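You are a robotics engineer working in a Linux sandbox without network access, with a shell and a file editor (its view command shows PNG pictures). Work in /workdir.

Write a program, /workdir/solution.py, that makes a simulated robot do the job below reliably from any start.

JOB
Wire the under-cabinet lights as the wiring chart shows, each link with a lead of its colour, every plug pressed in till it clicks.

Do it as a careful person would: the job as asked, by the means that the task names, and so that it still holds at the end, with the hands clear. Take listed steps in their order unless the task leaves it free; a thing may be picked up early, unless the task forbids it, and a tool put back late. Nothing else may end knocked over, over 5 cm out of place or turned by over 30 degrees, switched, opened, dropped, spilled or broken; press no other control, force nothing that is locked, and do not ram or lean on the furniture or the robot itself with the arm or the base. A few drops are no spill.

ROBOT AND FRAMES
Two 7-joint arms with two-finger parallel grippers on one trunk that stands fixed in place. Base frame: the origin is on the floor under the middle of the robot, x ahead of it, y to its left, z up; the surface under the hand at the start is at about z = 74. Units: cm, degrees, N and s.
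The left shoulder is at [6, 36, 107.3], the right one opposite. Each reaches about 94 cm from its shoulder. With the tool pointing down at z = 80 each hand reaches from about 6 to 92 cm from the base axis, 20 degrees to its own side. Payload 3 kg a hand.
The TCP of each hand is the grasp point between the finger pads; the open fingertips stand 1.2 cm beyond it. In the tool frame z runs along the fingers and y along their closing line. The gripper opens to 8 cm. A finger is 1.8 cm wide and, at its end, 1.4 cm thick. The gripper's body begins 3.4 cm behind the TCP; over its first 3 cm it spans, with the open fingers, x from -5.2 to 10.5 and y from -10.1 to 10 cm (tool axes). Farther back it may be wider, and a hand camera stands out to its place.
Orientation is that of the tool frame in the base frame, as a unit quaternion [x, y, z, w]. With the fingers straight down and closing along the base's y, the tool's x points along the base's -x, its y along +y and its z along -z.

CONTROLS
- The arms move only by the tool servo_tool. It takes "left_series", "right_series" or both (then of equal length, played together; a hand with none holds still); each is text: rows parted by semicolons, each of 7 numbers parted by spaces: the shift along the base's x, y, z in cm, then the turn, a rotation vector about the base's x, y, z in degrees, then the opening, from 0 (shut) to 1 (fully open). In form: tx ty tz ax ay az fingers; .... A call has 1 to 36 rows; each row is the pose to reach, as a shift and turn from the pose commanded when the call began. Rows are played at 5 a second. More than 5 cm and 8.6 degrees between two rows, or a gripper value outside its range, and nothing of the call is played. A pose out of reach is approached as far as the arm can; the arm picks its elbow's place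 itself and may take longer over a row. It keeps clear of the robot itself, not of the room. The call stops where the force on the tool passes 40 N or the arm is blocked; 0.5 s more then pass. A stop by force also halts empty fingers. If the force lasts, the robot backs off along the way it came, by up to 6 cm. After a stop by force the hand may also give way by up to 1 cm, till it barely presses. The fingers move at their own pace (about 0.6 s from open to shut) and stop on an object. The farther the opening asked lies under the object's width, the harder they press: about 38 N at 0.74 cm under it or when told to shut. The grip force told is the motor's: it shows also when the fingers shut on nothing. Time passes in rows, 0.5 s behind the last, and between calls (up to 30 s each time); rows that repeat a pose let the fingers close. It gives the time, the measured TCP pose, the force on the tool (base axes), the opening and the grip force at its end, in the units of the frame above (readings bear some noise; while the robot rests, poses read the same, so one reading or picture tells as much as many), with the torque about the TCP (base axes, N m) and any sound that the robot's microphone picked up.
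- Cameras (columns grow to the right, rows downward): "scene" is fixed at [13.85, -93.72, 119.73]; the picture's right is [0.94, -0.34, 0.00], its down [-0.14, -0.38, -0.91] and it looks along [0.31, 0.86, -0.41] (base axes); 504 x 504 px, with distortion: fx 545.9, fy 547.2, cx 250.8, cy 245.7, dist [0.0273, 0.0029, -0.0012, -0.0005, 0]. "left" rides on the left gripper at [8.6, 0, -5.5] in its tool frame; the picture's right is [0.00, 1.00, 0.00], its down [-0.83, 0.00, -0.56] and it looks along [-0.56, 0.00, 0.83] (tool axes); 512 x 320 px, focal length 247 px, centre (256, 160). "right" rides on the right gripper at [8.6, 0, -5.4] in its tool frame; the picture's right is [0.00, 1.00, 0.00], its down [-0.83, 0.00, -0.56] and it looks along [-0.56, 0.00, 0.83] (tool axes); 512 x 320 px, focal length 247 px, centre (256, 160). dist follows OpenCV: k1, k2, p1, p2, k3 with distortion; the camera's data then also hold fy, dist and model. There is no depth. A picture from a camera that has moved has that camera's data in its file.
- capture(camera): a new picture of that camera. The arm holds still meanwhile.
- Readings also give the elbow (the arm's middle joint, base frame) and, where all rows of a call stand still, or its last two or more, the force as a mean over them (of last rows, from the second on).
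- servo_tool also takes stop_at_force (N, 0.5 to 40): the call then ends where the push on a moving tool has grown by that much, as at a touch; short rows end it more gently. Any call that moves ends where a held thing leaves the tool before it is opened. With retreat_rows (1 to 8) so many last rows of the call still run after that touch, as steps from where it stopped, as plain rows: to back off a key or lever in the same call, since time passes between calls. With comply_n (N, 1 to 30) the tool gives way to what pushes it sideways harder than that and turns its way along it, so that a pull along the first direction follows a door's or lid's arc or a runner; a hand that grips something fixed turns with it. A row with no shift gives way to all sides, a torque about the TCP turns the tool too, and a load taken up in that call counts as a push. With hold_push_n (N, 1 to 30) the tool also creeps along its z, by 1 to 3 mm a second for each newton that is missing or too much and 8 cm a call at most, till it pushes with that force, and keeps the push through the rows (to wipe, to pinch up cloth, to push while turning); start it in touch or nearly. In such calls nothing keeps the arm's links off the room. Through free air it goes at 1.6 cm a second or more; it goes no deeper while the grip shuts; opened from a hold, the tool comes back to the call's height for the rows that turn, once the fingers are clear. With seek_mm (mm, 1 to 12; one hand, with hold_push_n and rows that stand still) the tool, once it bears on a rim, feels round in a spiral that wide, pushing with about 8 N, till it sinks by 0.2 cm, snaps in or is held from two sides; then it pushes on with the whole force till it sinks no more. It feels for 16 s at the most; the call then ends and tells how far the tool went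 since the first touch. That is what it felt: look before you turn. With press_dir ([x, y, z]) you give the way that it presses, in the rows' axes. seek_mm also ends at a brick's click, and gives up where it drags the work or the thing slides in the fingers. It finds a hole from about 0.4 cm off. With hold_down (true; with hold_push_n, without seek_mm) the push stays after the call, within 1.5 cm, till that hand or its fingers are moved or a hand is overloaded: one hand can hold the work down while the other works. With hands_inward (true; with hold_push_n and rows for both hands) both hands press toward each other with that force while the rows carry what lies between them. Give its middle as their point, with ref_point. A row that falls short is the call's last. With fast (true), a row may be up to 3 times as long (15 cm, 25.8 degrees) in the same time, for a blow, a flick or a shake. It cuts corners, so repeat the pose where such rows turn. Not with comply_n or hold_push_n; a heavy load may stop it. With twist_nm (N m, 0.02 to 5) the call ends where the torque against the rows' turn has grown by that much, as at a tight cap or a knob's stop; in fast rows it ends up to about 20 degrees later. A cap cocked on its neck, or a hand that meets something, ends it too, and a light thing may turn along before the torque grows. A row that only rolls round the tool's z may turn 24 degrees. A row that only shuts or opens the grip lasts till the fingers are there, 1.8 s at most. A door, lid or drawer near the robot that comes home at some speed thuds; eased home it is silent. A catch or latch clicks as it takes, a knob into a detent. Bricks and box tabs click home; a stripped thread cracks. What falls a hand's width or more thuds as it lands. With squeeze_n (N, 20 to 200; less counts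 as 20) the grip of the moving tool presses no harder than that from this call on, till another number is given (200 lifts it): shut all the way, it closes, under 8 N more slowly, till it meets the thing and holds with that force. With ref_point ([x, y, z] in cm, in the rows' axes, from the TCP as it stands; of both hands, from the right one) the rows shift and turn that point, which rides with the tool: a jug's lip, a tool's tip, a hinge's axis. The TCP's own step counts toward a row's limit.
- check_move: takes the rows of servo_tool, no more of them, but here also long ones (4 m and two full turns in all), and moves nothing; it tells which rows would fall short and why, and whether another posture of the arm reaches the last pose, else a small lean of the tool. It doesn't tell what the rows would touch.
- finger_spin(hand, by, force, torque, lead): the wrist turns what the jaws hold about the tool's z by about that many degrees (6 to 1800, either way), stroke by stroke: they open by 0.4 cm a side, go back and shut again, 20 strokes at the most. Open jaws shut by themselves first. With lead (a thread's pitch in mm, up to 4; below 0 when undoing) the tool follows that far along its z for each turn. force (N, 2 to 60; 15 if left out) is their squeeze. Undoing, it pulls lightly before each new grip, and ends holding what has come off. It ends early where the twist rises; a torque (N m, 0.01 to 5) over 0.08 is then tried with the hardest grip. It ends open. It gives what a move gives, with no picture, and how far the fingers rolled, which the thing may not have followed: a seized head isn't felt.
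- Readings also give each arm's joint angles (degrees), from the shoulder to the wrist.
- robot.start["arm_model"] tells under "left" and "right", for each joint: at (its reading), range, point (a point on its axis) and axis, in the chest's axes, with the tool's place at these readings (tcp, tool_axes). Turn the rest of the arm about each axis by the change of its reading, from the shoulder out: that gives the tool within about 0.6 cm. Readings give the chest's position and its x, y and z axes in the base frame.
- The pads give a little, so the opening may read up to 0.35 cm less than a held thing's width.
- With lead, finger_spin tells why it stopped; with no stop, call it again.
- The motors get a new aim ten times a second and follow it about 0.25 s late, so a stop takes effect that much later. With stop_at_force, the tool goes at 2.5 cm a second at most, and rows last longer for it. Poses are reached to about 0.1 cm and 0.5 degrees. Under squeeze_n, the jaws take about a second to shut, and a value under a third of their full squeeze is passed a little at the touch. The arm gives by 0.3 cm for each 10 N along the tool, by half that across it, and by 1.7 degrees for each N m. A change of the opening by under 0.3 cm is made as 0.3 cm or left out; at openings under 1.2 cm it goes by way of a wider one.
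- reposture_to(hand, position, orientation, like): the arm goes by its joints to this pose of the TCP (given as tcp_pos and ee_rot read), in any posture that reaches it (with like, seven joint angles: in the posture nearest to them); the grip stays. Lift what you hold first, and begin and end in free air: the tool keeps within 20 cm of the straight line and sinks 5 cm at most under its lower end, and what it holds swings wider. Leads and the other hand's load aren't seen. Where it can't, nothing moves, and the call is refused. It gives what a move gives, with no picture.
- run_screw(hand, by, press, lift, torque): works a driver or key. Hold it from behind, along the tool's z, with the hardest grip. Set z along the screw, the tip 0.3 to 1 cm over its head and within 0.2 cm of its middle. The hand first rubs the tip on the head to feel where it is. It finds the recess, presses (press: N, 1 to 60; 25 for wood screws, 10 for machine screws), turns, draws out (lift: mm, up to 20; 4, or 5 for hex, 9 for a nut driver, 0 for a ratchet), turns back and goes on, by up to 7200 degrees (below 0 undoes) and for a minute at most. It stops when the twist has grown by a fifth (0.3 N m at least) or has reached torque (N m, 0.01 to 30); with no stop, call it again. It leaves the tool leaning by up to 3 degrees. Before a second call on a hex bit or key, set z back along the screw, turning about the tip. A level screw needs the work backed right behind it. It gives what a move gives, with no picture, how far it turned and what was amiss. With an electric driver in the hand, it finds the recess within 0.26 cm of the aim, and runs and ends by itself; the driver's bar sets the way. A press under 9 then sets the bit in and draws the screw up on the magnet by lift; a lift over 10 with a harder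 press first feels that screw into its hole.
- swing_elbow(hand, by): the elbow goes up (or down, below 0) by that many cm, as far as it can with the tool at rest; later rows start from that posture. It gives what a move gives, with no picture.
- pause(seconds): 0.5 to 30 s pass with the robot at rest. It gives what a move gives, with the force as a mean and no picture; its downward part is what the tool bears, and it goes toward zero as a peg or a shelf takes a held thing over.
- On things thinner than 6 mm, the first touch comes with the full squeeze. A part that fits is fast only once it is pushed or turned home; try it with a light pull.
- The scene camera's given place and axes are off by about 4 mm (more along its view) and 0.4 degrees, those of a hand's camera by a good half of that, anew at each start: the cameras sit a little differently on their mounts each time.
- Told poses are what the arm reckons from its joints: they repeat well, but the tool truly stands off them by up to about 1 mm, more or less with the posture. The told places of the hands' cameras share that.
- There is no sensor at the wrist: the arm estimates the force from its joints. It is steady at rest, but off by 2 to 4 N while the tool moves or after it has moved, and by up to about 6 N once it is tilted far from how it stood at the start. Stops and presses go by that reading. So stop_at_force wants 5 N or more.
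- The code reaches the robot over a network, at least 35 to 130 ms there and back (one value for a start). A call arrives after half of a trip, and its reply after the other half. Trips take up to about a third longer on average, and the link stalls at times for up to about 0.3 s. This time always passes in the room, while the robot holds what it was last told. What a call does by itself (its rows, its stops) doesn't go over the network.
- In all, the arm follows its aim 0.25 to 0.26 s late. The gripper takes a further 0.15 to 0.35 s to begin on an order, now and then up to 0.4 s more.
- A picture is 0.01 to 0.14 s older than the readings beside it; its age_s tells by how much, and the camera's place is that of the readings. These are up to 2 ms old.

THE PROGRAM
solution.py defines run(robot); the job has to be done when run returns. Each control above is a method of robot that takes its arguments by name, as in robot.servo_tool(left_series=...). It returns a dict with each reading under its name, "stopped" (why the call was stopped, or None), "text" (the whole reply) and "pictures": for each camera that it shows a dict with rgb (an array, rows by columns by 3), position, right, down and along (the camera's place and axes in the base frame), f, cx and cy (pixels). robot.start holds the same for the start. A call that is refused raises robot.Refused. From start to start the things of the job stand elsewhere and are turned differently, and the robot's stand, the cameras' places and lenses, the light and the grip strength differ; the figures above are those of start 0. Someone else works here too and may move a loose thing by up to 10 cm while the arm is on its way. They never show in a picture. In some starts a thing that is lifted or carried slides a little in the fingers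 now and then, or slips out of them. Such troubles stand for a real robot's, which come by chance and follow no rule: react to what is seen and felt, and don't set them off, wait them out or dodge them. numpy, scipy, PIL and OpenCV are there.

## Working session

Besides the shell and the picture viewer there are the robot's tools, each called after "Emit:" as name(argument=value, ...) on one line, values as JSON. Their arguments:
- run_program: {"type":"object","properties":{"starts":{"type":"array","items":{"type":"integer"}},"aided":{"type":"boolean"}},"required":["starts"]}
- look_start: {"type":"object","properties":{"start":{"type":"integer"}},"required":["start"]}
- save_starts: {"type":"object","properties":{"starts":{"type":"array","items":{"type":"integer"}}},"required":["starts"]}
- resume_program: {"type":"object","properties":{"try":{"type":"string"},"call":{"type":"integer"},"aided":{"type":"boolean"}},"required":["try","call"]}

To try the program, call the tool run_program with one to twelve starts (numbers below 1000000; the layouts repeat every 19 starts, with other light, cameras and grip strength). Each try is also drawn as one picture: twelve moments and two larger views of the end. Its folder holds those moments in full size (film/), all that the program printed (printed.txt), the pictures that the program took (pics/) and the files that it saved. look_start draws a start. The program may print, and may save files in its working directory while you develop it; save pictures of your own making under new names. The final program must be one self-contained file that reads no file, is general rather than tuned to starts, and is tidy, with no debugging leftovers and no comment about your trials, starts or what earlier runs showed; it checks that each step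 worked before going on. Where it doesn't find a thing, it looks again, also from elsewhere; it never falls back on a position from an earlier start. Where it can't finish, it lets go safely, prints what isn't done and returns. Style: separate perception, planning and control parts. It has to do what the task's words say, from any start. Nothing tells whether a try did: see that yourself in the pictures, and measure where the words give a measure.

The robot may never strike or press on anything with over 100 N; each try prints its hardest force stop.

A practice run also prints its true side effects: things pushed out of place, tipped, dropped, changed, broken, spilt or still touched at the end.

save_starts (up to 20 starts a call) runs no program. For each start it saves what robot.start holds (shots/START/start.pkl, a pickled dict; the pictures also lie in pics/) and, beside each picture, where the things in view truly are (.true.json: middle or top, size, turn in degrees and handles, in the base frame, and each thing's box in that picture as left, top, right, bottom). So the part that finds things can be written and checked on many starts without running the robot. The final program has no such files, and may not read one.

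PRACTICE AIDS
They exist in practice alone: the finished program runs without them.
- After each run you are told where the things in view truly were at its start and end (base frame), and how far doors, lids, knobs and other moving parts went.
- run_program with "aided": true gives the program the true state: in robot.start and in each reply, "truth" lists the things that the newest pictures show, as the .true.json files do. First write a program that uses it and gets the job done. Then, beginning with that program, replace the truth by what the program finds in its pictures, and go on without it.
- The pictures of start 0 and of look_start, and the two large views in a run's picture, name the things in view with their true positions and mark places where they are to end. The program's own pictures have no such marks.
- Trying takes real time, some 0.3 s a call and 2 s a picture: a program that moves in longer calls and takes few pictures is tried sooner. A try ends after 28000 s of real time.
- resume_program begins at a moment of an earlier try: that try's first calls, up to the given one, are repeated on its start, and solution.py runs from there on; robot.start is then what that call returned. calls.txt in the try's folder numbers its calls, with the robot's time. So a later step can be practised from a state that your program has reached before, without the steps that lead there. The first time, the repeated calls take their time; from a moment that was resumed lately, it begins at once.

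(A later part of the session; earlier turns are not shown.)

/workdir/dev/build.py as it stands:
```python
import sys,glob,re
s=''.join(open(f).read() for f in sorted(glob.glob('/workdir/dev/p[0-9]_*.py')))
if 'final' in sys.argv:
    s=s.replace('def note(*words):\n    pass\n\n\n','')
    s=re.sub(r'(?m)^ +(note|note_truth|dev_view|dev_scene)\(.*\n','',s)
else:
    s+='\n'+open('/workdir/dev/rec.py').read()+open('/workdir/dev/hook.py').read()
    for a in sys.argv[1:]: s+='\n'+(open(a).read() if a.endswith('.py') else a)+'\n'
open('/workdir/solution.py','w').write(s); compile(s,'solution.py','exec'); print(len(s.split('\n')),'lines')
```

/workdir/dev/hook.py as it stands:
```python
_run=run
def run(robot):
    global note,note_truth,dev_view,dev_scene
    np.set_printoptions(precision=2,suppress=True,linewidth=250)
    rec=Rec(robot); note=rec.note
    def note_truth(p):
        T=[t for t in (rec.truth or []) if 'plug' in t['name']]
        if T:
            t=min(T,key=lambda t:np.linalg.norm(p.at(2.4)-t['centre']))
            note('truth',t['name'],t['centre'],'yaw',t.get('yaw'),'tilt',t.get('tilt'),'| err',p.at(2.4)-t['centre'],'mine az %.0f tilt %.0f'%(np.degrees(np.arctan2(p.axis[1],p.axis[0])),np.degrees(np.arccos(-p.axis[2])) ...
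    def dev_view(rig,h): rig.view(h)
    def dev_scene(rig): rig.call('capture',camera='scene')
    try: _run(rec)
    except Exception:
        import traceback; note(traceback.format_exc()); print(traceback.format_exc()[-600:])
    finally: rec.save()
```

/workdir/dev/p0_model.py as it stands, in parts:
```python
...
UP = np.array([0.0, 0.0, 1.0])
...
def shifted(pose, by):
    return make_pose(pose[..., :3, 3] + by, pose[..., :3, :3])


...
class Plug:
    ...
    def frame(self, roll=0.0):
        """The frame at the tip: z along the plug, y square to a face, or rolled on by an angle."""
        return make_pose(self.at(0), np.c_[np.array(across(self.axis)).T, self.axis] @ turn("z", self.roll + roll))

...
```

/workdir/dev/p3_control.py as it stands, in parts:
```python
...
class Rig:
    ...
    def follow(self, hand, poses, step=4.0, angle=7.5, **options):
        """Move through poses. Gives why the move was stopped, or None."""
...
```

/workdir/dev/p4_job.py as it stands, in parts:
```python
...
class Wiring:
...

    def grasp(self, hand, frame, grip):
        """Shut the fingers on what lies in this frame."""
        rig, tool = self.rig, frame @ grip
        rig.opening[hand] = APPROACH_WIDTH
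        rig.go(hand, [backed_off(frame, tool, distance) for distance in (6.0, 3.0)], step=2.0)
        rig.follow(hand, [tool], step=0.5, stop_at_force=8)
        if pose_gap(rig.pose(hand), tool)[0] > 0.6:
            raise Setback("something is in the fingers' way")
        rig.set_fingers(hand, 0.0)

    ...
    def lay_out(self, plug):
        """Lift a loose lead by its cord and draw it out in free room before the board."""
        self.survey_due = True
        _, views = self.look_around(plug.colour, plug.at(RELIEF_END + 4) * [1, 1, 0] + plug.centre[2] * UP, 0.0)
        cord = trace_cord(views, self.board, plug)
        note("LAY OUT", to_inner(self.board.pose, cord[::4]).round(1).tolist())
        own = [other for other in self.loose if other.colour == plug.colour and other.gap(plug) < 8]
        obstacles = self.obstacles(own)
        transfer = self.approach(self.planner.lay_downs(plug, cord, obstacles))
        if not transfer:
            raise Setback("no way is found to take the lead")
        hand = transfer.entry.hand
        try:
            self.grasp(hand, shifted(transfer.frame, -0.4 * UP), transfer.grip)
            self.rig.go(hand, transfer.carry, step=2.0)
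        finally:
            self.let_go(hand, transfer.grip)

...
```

```bash
cd /workdir; python - <<'E'
p='dev/p4_job.py'; s=open(p).read()
s=s.replace('''    def grasp(self, hand, frame, grip):
        """Shut the fingers on what lies in this frame."""''','''    def grasp(self, hand, frame, grip, last_steps=0.5):
        """Shut the fingers on what lies in this frame."""''')
s=s.replace("rig.follow(hand, [tool], step=0.5, stop_at_force=8)","rig.follow(hand, [tool], step=last_steps, stop_at_force=8)")
s=s.replace("self.grasp(hand, shifted(transfer.frame, -0.4 * UP), transfer.grip)","self.grasp(hand, shifted(transfer.frame, -0.4 * UP), transfer.grip, last_steps=0.2)")
open(p,'w').write(s)
E
mkdir -p dev/old/v055; cp dev/p[0-9]_*.py dev/old/v055/; python dev/build.py "Wiring.STEPS=24"; grep -n "transfer\|=====\|SETBACK" runs/036_start139/trace.txt | cut -c1-200 | sed -n 15,22p
```

```text
1845 lines
257:===== ('red', 'dimmer OUT', 'hub IN') 0
275:transfer left 1.33 slant 42 offset 0.93 droll 180 grasp z [ 0.05 -0.38 -0.92] end z [ 0.67  0.   -0.74] 21 goal y [-0. -1.  0.]
296:===== ('black', 'driver OUT', 'dimmer IN') 0
300:transfer right 21.47 slant -65 offset -0.93 droll 0 grasp z [ 0.39  0.16 -0.91] end z [ 0.89  0.16 -0.42] 2 goal y [ 0.17 -0.98  0.  ]
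322:===== ('black', 'driver OUT', 'dimmer IN') 0
341:transfer right 3.87 slant -72 offset -0.55 droll 30 grasp z [ 0.25  0.07 -0.97] end z [ 0.95  0.   -0.31] 16 goal y [-0.5  -0.87  0.  ]
362:===== ('blue', 'corner IN', 'range OUT') 0
369:transfer right 2.43 slant 40 offset 0.93 droll 0 grasp z [ 0.69 -0.34 -0.64] end z [-0.22  0.6  -0.77] 76 goal y [-0.94 -0.34  0.  ]
```

Emit:
run_program(starts=[139,141,120,122], aided=true)

```text
start 139: the program ran to its end; ended at 1031 s after 433 calls; force stops 0; side effects: none; picture: runs/055_start139/film.png
truly, at the start (base frame, cm): black link lead middle [27.3, 38.7, 74.3]; black barrel plug middle [34.5, 43.6, 74.6], turned -70.0 degrees; black barrel plug middle [36.0, 39.5, 74.6], turned -70.0 degrees; red link lead middle [38.2, 35.9, 74.3]; red barrel plug middle [46.6, 38.8, 74.6], turned -85.0 degrees; red barrel plug middle [46.7, 34.3, 74.6], turned -86.0 degrees; white link lead middle [36.8, 23.6, 74.3]; white barrel plug middle [45.4, 24.8, 74.6], turned -97.0 degrees; white barrel plug middle [44.9, 20.3, 74.6], turned -97.0 degrees; white link lead middle [39.2, 7.4, 74.3]; white barrel plug middle [47.6, 9.6, 74.6], turned -90.0 degrees; white barrel plug middle [47.6, 5.1, 74.6], turned -90.0 degrees; white link lead middle [34.1, -28.5, 74.3]; white barrel plug middle [39.9, -22.0, 74.6], turned -57.0 degrees; white barrel plug middle [42.4, -25.7, 74.6], turned -57.0 degrees; blue link lead middle [34.4, -2.5, 74.3]
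truly, at the end (base frame, cm): black link lead middle [54.9, 33.9, 88.2]; black barrel plug middle [54.0, 31.3, 79.9], turned 81.0 degrees; black barrel plug middle [53.9, 38.5, 80.2], turned 31.0 degrees; red link lead middle [52.6, 22.1, 87.2]; red barrel plug middle [53.9, 24.7, 79.8], turned 150.0 degrees; red barrel plug middle [53.8, 16.8, 79.9], turned 89.0 degrees; white link lead middle [57.6, 18.8, 83.2]; white barrel plug middle [61.9, 18.0, 79.2], turned 80.0 degrees; white barrel plug middle [53.9, 12.6, 79.8], turned 40.0 degrees; white link lead middle [60.2, 6.4, 81.5]; white barrel plug middle [53.8, 8.4, 79.9], turned -160.0 degrees; white barrel plug middle [62.0, 4.0, 79.3], turned 180.0 degrees; white link lead middle [53.9, 1.1, 87.0]; white barrel plug middle [53.9, 4.2, 79.8], turned 149.0 degrees; white barrel plug middle [53.9, -4.2, 79.2], turned 170.0 degrees; blue link lead middle [58.5, -19.9, 87.4]

start 141: the program ran to its end; ended at 896 s after 368 calls; force stops 2, the hardest at 45 N; side effects: none; picture: runs/055_start141/film.png
truly, at the start (base frame, cm): black link lead middle [31.8, 35.8, 74.3]; black barrel plug middle [40.3, 37.4, 74.6], turned -94.0 degrees; black barrel plug middle [40.0, 32.9, 74.6], turned -94.0 degrees; red link lead middle [31.7, 19.3, 74.3]; red barrel plug middle [39.7, 22.7, 74.6], turned -82.0 degrees; red barrel plug middle [40.3, 18.2, 74.6], turned -82.0 degrees; white link lead middle [30.5, 8.4, 74.3]; white barrel plug middle [37.4, 13.7, 74.6], turned -67.0 degrees; white barrel plug middle [39.2, 9.5, 74.6], turned -68.0 degrees; white link lead middle [34.1, 2.1, 74.3]; white barrel plug middle [42.8, 3.3, 74.6], turned -96.0 degrees; white barrel plug middle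 [42.1, -1.2, 74.6], turned -96.0 degrees; white link lead middle [38.0, -33.5, 74.3]; white barrel plug middle [43.5, -26.7, 74.6], turned -54.0 degrees; white barrel plug middle [46.1, -30.3, 74.6], turned -54.0 degrees; blue link lead middle [32.9, -16.8, 74.3]
truly, at the end (base frame, cm): black link lead middle [55.1, 28.9, 88.2]; black barrel plug middle [53.9, 26.3, 79.8], turned 70.0 degrees; black barrel plug middle [54.0, 33.4, 80.3], turned 40.0 degrees; red link lead middle [52.9, 16.9, 87.3]; red barrel plug middle [53.9, 19.7, 79.8], turned 150.0 degrees; red barrel plug middle [53.8, 11.8, 79.8], turned 90.0 degrees; white link lead middle [57.7, 13.7, 82.8]; white barrel plug middle [61.9, 13.0, 79.2], turned 81.0 degrees; white barrel plug middle [53.9, 7.6, 79.8], turned 30.0 degrees; white link lead middle [57.8, -2.1, 83.3]; white barrel plug middle [53.9, 3.3, 79.9], turned -160.0 degrees; white barrel plug middle [61.9, -1.0, 79.2], turned 89.0 degrees; white link lead middle [53.4, -4.4, 87.2]; white barrel plug middle [53.9, -0.8, 79.8], turned 140.0 degrees; white barrel plug middle [53.9, -9.2, 79.2], turned 110.0 degrees; blue link lead middle [58.5, -25.0, 87.4]

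start 120: the program ran to its end; ended at 918 s after 376 calls; force stops 1, the hardest at 40 N; side effects: none; picture: runs/055_start120/film.png
truly, at the start (base frame, cm): black link lead middle [27.3, 38.7, 74.3]; black barrel plug middle [34.5, 43.6, 74.6], turned -70.0 degrees; black barrel plug middle [36.0, 39.5, 74.6], turned -70.0 degrees; red link lead middle [38.3, 35.9, 74.3]; red barrel plug middle [46.6, 38.8, 74.6], turned -85.0 degrees; red barrel plug middle [46.7, 34.3, 74.6], turned -86.0 degrees; white link lead middle [36.8, 23.6, 74.3]; white barrel plug middle [45.4, 24.7, 74.6], turned -97.0 degrees; white barrel plug middle [44.9, 20.3, 74.6], turned -97.0 degrees; white link lead middle [39.2, 7.4, 74.3]; white barrel plug middle [47.6, 9.5, 74.6], turned -90.0 degrees; white barrel plug middle [47.6, 5.0, 74.6], turned -90.0 degrees; white link lead middle [34.1, -28.5, 74.3]; white barrel plug middle [39.9, -22.0, 74.6], turned -57.0 degrees; white barrel plug middle [42.4, -25.7, 74.6], turned -57.0 degrees; blue link lead middle [34.4, -2.5, 74.3]
truly, at the end (base frame, cm): black link lead middle [56.4, 34.6, 87.7]; black barrel plug middle [53.9, 31.3, 79.8], turned 131.0 degrees; black barrel plug middle [53.9, 38.5, 80.2], turned 100.0 degrees; red link lead middle [52.8, 21.8, 87.3]; red barrel plug middle [53.9, 24.7, 79.8], turned 150.0 degrees; red barrel plug middle [53.8, 16.8, 79.9], turned 91.0 degrees; white link lead middle [57.4, 18.3, 82.9]; white barrel plug middle [61.9, 18.0, 79.2], turned 81.0 degrees; white barrel plug middle [53.9, 12.6, 79.8], turned 40.0 degrees; white link lead middle [60.3, 6.3, 81.5]; white barrel plug middle [53.8, 8.4, 79.9], turned -160.0 degrees; white barrel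 plug middle [61.9, 4.0, 79.2], turned -180.0 degrees; white link lead middle [54.3, 0.9, 86.9]; white barrel plug middle [53.9, 4.2, 79.8], turned 140.0 degrees; white barrel plug middle [53.8, -4.2, 79.3], turned 101.0 degrees; leg socket middle [30.5, -62.6, 76.3], turned -90.0 degrees

start 122: the program ran to its end; ended at 859 s after 367 calls; force stops 0; side effects: none; picture: runs/055_start122/film.png
truly, at the start (base frame, cm): black link lead middle [31.8, 35.8, 74.3]; black barrel plug middle [40.3, 37.4, 74.6], turned -94.0 degrees; black barrel plug middle [40.0, 32.9, 74.6], turned -94.0 degrees; red link lead middle [31.7, 19.3, 74.3]; red barrel plug middle [39.7, 22.7, 74.6], turned -82.0 degrees; red barrel plug middle [40.3, 18.2, 74.6], turned -82.0 degrees; white link lead middle [30.5, 8.4, 74.3]; white barrel plug middle [37.4, 13.7, 74.6], turned -67.0 degrees; white barrel plug middle [39.2, 9.5, 74.6], turned -68.0 degrees; white link lead middle [34.1, 2.1, 74.3]; white barrel plug middle [42.8, 3.3, 74.6], turned -96.0 degrees; white barrel plug middle [42.1, -1.2, 74.6], turned -96.0 degrees; white link lead middle [38.0, -33.5, 74.3]; white barrel plug middle [43.5, -26.7, 74.6], turned -54.0 degrees; white barrel plug middle [46.1, -30.3, 74.6], turned -54.0 degrees; blue link lead middle [32.9, -16.8, 74.3]
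truly, at the end (base frame, cm): black link lead middle [54.7, 29.1, 88.3]; black barrel plug middle [53.9, 26.3, 79.8], turned 70.0 degrees; black barrel plug middle [53.9, 33.5, 80.2], turned 40.0 degrees; red link lead middle [52.7, 16.9, 87.3]; red barrel plug middle [53.9, 19.6, 79.8], turned 150.0 degrees; red barrel plug middle [53.8, 11.8, 79.9], turned 90.0 degrees; white link lead middle [57.9, 13.7, 83.0]; white barrel plug middle [62.0, 13.0, 79.3], turned 79.0 degrees; white barrel plug middle [53.9, 7.6, 79.8], turned 29.0 degrees; white link lead middle [59.9, 0.9, 81.6]; white barrel plug middle [53.9, 3.4, 79.8], turned -160.0 degrees; white barrel plug middle [61.9, -1.0, 79.3], turned 170.0 degrees; white link lead middle [53.5, -4.3, 87.2]; white barrel plug middle [53.9, -0.8, 79.8], turned 140.0 degrees; white barrel plug middle [53.9, -9.2, 79.2], turned 101.0 degrees; blue link lead middle [58.6, -24.8, 87.4]
```

```bash
cd /workdir; for r in 139 141 120 122; do echo == $r; cat runs/055_start$r/printed.txt | head -5; grep -n "transfer\|SETBACK\|RESEAT\|REST\|LAY\|HOOK\|inspect" runs/055_start$r/trace.txt | cut -c1-110; done
```

```text
== 139
40:transfer right 2.54 slant 40 offset 0.93 droll 0 grasp z [ 0.77  0.03 -0.64] end z [-0.22  0.6  -0.77] 65 g
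93:transfer right 1.82 slant 42 offset 0.93 droll 90 grasp z [ 0.49 -0.36 -0.79] end z [ 0.56  0.   -0.83] 69 
133:transfer right 2.55 slant -58 offset -0.93 droll 0 grasp z [ 0.53 -0.07 -0.85] end z [ 0.55 -0.65 -0.53] 5
192:transfer right 2.2 slant 42 offset 0.93 droll 90 grasp z [ 0.    0.35 -0.94] end z [ 0.55 -0.1  -0.83] 44 
233:transfer left 2.84 slant -58 offset -0.93 droll 180 grasp z [ 0.45  0.28 -0.85] end z [ 0.42  0.73 -0.53] 
293:transfer right 0.85 slant 42 offset 0.93 droll 90 grasp z [ 0.56 -0.25 -0.79] end z [ 0.66 -0.12 -0.74] 52
330:transfer right 4.07 slant 40 offset 0.93 droll 0 grasp z [ 0.76  0.09 -0.64] end z [ 0.32  0.56 -0.77] 32 
386:transfer left 1.62 slant 50 offset 0.93 droll 180 grasp z [ 0.16 -0.33 -0.93] end z [ 0.77  0.   -0.64] 23
430:transfer right 21.41 slant -65 offset -0.93 droll 0 grasp z [ 0.39  0.16 -0.91] end z [ 0.89  0.16 -0.42] 
483:RESEAT [ 0.17 -0.98  0.  ]
487:transfer left 1.91 slant 34 offset 0.75 droll 180 grasp z [ 0.55  0.1  -0.83] end z [ 0.28 -0.48 -0.83] 15
536:inspect 6 ['hub 2', 'range IN', 'hub 1', 'sink IN', 'hub 3', 'nook IN', 'dimmer OUT', 'hub IN', 'driver OU
565:transfer right 3.42 slant -60 offset -0.93 droll 0 grasp z [ 0.25  0.14 -0.96] end z [ 0.85 -0.15 -0.5 ] 2
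614:transfer left 2.44 slant 40 offset 0.93 droll 180 grasp z [ 0.7  -0.31 -0.64] end z [ 0.32 -0.56 -0.77] 82
661:transfer right 2.04 slant 50 offset 0.93 droll 180 grasp z [ 0.14  0.19 -0.97] end z [ 0.38  0.66 -0.64] 3
702:inspect 6 ['hub 2', 'range IN', 'hub 1', 'sink IN', 'hub 3', 'nook IN', 'dimmer OUT', 'hub IN', 'driver OU
== 141
39:transfer right 2.6 slant 40 offset 0.93 droll 0 grasp z [ 0.76 -0.07 -0.64] end z [-0.22  0.6  -0.77] 69 go
92:transfer right 2.22 slant 42 offset 0.93 droll 180 grasp z [ 0.22  0.18 -0.96] end z [ 0.56  0.   -0.83] 70
133:transfer left 2.79 slant -58 offset -0.93 droll 0 grasp z [ 0.48  0.22 -0.85] end z [ 0.42 -0.73 -0.53] 69
186:transfer left 2.13 slant 42 offset 0.93 droll 180 grasp z [ 0.06  0.4  -0.92] end z [ 0.55 -0.1  -0.83] 52
226:transfer left 2.88 slant -65 offset -0.93 droll 180 grasp z [ 0.34  0.25 -0.91] end z [ 0.58  0.69 -0.42] 
287:transfer left 1.06 slant 50 offset 0.93 droll 180 grasp z [ 0.11 -0.3  -0.95] end z [ 0.72  0.26 -0.64] 64
325:transfer right 3.5 slant 40 offset 0.93 droll 0 grasp z [ 0.76  0.07 -0.64] end z [ 0.32  0.56 -0.77] 62 g
380:transfer right 1.34 slant 50 offset 0.93 droll 180 grasp z [ 0.21 -0.3  -0.93] end z [ 0.77  0.   -0.64] 3
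424:transfer left 4.56 slant -65 offset -0.93 droll 0 grasp z [ 0.42 -0.01 -0.91] end z [ 0.58 -0.69 -0.42] 18
485:transfer right 1.49 slant 42 offset 0.93 droll 180 grasp z [-0.    0.39 -0.92] end z [ 0.63 -0.23 -0.74] 4
523:transfer left 2.1 slant 40 offset 0.93 droll 180 grasp z [ 0.73  0.23 -0.64] end z [ 0.32 -0.56 -0.77] 60 
563:transfer right 1.63 slant 50 offset 0.93 droll 180 grasp z [ 0.15  0.34 -0.93] end z [ 0.38  0.66 -0.64] 3
608:inspect 6 ['hub 2', 'range IN', 'hub 1', 'sink IN', 'hub 3', 'nook IN', 'dimmer OUT', 'hub IN', 'driver OU
== 120
39:transfer right 2.6 slant 40 offset 0.93 droll 0 grasp z [ 0.76  0.04 -0.64] end z [-0.22  0.6  -0.77] 71 go
92:transfer right 1.75 slant 42 offset 0.93 droll 90 grasp z [ 0.52 -0.37 -0.77] end z [ 0.56  0.   -0.83] 68 
134:transfer right 2.55 slant -58 offset -0.93 droll 0 grasp z [ 0.53 -0.06 -0.85] end z [ 0.55 -0.65 -0.53] 5
194:transfer left 2.35 slant 42 offset 0.93 droll 180 grasp z [ 0.04  0.4  -0.92] end z [ 0.55 -0.1  -0.83] 35
234:transfer left 2.88 slant -65 offset -0.93 droll 180 grasp z [ 0.36  0.23 -0.91] end z [ 0.58  0.69 -0.42] 
306:transfer right 1.27 slant 50 offset 0.93 droll 180 grasp z [ 0.06 -0.24 -0.97] end z [ 0.75  0.13 -0.64] 7
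343:transfer right 3.73 slant 46 offset 0.93 droll 0 grasp z [ 0.69  0.09 -0.72] end z [ 0.36  0.62 -0.69] 32 
399:transfer left 1.99 slant 50 offset 0.93 droll 180 grasp z [ 0.17 -0.33 -0.93] end z [ 0.77  0.   -0.64] 25
443:transfer right 21.35 slant -65 offset -0.93 droll 0 grasp z [ 0.4   0.15 -0.91] end z [ 0.89  0.16 -0.42] 
500:transfer right 4.18 slant -72 offset -0.55 droll 45 grasp z [ 0.31  0.26 -0.92] end z [ 0.94  0.17 -0.31] 
540:transfer left 2.39 slant 40 offset 0.93 droll 180 grasp z [ 0.7  -0.31 -0.64] end z [ 0.32 -0.56 -0.77] 79
581:transfer right 1.99 slant 50 offset 0.93 droll 180 grasp z [ 0.17  0.21 -0.96] end z [ 0.13  0.75 -0.64] 3
627:inspect 6 ['hub 2', 'range IN', 'hub 1', 'sink IN', 'hub 3', 'nook IN', 'dimmer OUT', 'hub IN', 'driver OU
== 122
39:transfer right 2.56 slant 40 offset 0.93 droll 0 grasp z [ 0.76 -0.07 -0.64] end z [-0.22  0.6  -0.77] 65 g
101:transfer right 1.88 slant 42 offset 0.93 droll 90 grasp z [ 0.48 -0.37 -0.79] end z [ 0.55 -0.1  -0.83] 74
142:transfer right 2.78 slant -58 offset -0.93 droll 0 grasp z [ 0.48  0.21 -0.85] end z [ 0.42 -0.73 -0.53] 7
195:transfer right 2.72 slant 42 offset 0.93 droll 90 grasp z [-0.03  0.35 -0.94] end z [ 0.55 -0.1  -0.83] 43
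236:transfer left 2.88 slant -65 offset -0.93 droll 180 grasp z [ 0.34  0.25 -0.91] end z [ 0.58  0.69 -0.42] 
295:transfer left 1.5 slant 42 offset 0.93 droll 180 grasp z [ 0.15 -0.4  -0.9 ] end z [ 0.66  0.12 -0.74] 50 
333:transfer right 3.28 slant 40 offset 0.93 droll 0 grasp z [ 0.76  0.09 -0.64] end z [ 0.32  0.56 -0.77] 55 
389:transfer left 1.78 slant 50 offset 0.93 droll 180 grasp z [ 0.18 -0.36 -0.91] end z [ 0.77  0.   -0.64] 32
436:transfer left 4.63 slant -65 offset -0.93 droll 0 grasp z [ 0.42 -0.01 -0.91] end z [ 0.58 -0.69 -0.42] 25
492:transfer right 1.39 slant 50 offset 0.93 droll 180 grasp z [ 0.17  0.28 -0.94] end z [ 0.72 -0.26 -0.64] 4
530:transfer left 2.21 slant 40 offset 0.93 droll 180 grasp z [ 0.73  0.22 -0.64] end z [ 0.32 -0.56 -0.77] 58
570:transfer right 1.7 slant 50 offset 0.93 droll 180 grasp z [ 0.07  0.17 -0.98] end z [ 0.26  0.72 -0.64] 30
610:inspect 6 ['hub 2', 'range IN', 'hub 1', 'sink IN', 'hub 3', 'nook IN', 'dimmer OUT', 'hub IN', 'driver OU
```

View /workdir/runs/055_start141/film.png

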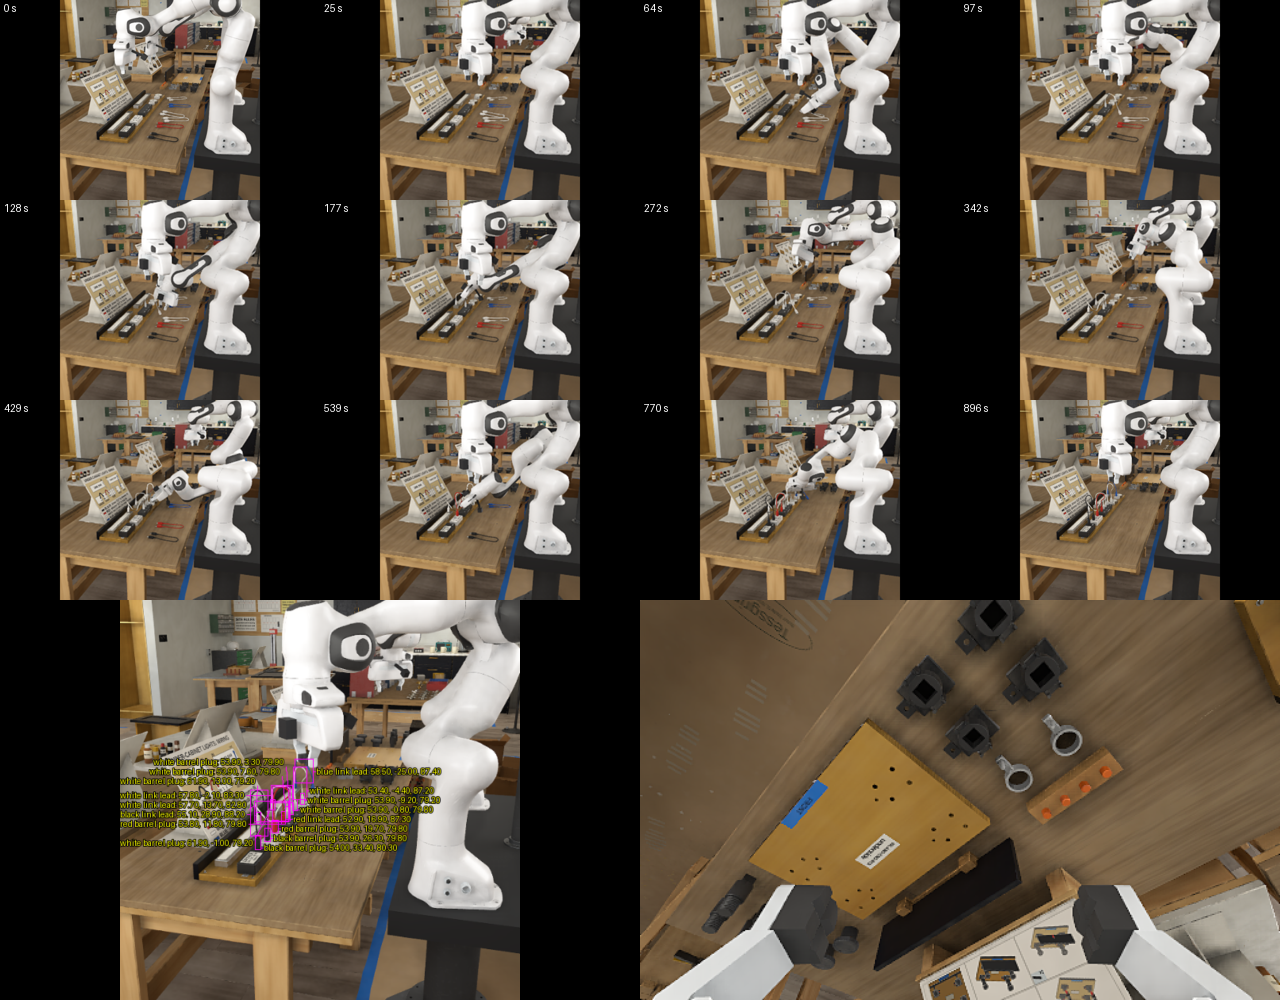

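```bash
cd /workdir; python dev/build.py final; awk 'length>120{print FILENAME": "FNR": "length}' solution.py; python -m pyflakes solution.py 2>&1 | head; grep -n "note\b\|note_truth\|dev_\|truth\|open(" solution.py; python - <<'E'
import ast,re,collections
s=open('/workdir/solution.py').read(); t=ast.parse(s)
names=set()
for n in ast.walk(t):
    if isinstance(n,(ast.FunctionDef,ast.ClassDef)): names.add(n.name)
    if isinstance(n,ast.Name) and isinstance(n.ctx,ast.Store): names.add(n.id)
    if isinstance(n,ast.Attribute) and isinstance(n.ctx,ast.Store): names.add(n.attr)
for n in sorted(names):
    if len(re.findall(r'\b'+re.escape(n)+r'\b',s))<2: print('unused',n)
E
grep -n "#" solution.py | grep -v "=====\|-----" | cut -c1-150
```

```text
1767 lines
python3.13: No module named pyflakes
1391:        """Find the board, fit it to its sockets with both hands' cameras, and note the leads before it."""
17:# Model: the chart, the board, a lead and the hand
25:# The chart's links. The first socket of each is in the front row; the crowded hub is served first.
36:# Board frame: origin on the table under the middle of the front edge, x to the back, y to the left.
53:# Boxes (x from, x to, y from, y to, top) with their shade.
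68:WORKTOP = (-29.0, -0.5, -54.0, 54.0, 1.5)      # the room before the board in which loose plugs lie
70:NEIGHBOUR = (-28.0, 30.0, -120.0, -54.0, 9.0)   # the next workplace on the bench, with its parts
73:# A plug, measured back from its tip, and its cord.
78:# Boxes of the hand in the tool frame (lower corner, upper corner).
97:# Geometry
248:# Perception
255:WOOD = np.array([0.19, 0.28])       # the table's redness and yellowness in neutral light
448:# Probes around a plug's outline: (back from the tip, sideways), in groups with a weight each.
480:# A plug's parts in its own frame: the corners of a convex core, and how far the part stands out around it.
676:# Planning
686:# Places (board frame) that a tethered plug from the hub's far side passes on its way to a socket. Coming straight over
687:# the hub, the hand would drive the cord's slack ahead of it and under the plug; from the side, it keeps it behind.
693:# Sockets in which a plug bound for the back row may rest, to be gripped anew more steeply than on the table.
961:    frame: np.ndarray       # the plug's frame, with y the way the fingers close
962:    grip: np.ndarray        # the tool in that frame
964:    carry: np.ndarray       # the tool's poses after the grasp
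965:    home: np.ndarray        # the tool on the plug at its goal
994:    ARCH_BEARING = 68.0     # of a half-done link's cord from the board's edge, at which its free plug is best taken
996:    # Slants of the hand against a plug, with their costs. At a small slant the hand's body pushes the cord of a
997:    # raised plug, and with it the plug; below 0 that cord is apt to catch on the camera.
1003:    # Leans of a tethered plug as it meets its socket, with their costs: in the back row the hand has to stand steeply.
1006:    # A plug that slips kinks its cord, so a tethered one is rather made to land anew than moved at a higher cost.
1011:        self.variety = 0.0      # chance in the costs, so that a new try differs from a failed one
1093:            held = roll if offset == EDGE_OFFSET else 90 * round(roll / 90)     # the pads turn the faces their way
1183:# Control
1299:# The job
1305:    STEPS, PATIENCE = 60, 12        # at most so many steps in all, and so many in vain for one plug
1311:        self.loose = []             # plugs last seen lying on the table
1312:        self.survey_due = False     # whether they may have been moved since
1313:        self.seated = {}            # socket -> plug
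1314:        self.failures = dict.fromkeys(COLOURS, 0)       # steps since a plug of each colour last went in
1315:        self.setbacks = dict.fromkeys(COLOURS, 0)       # steps in a row that went wrong
```

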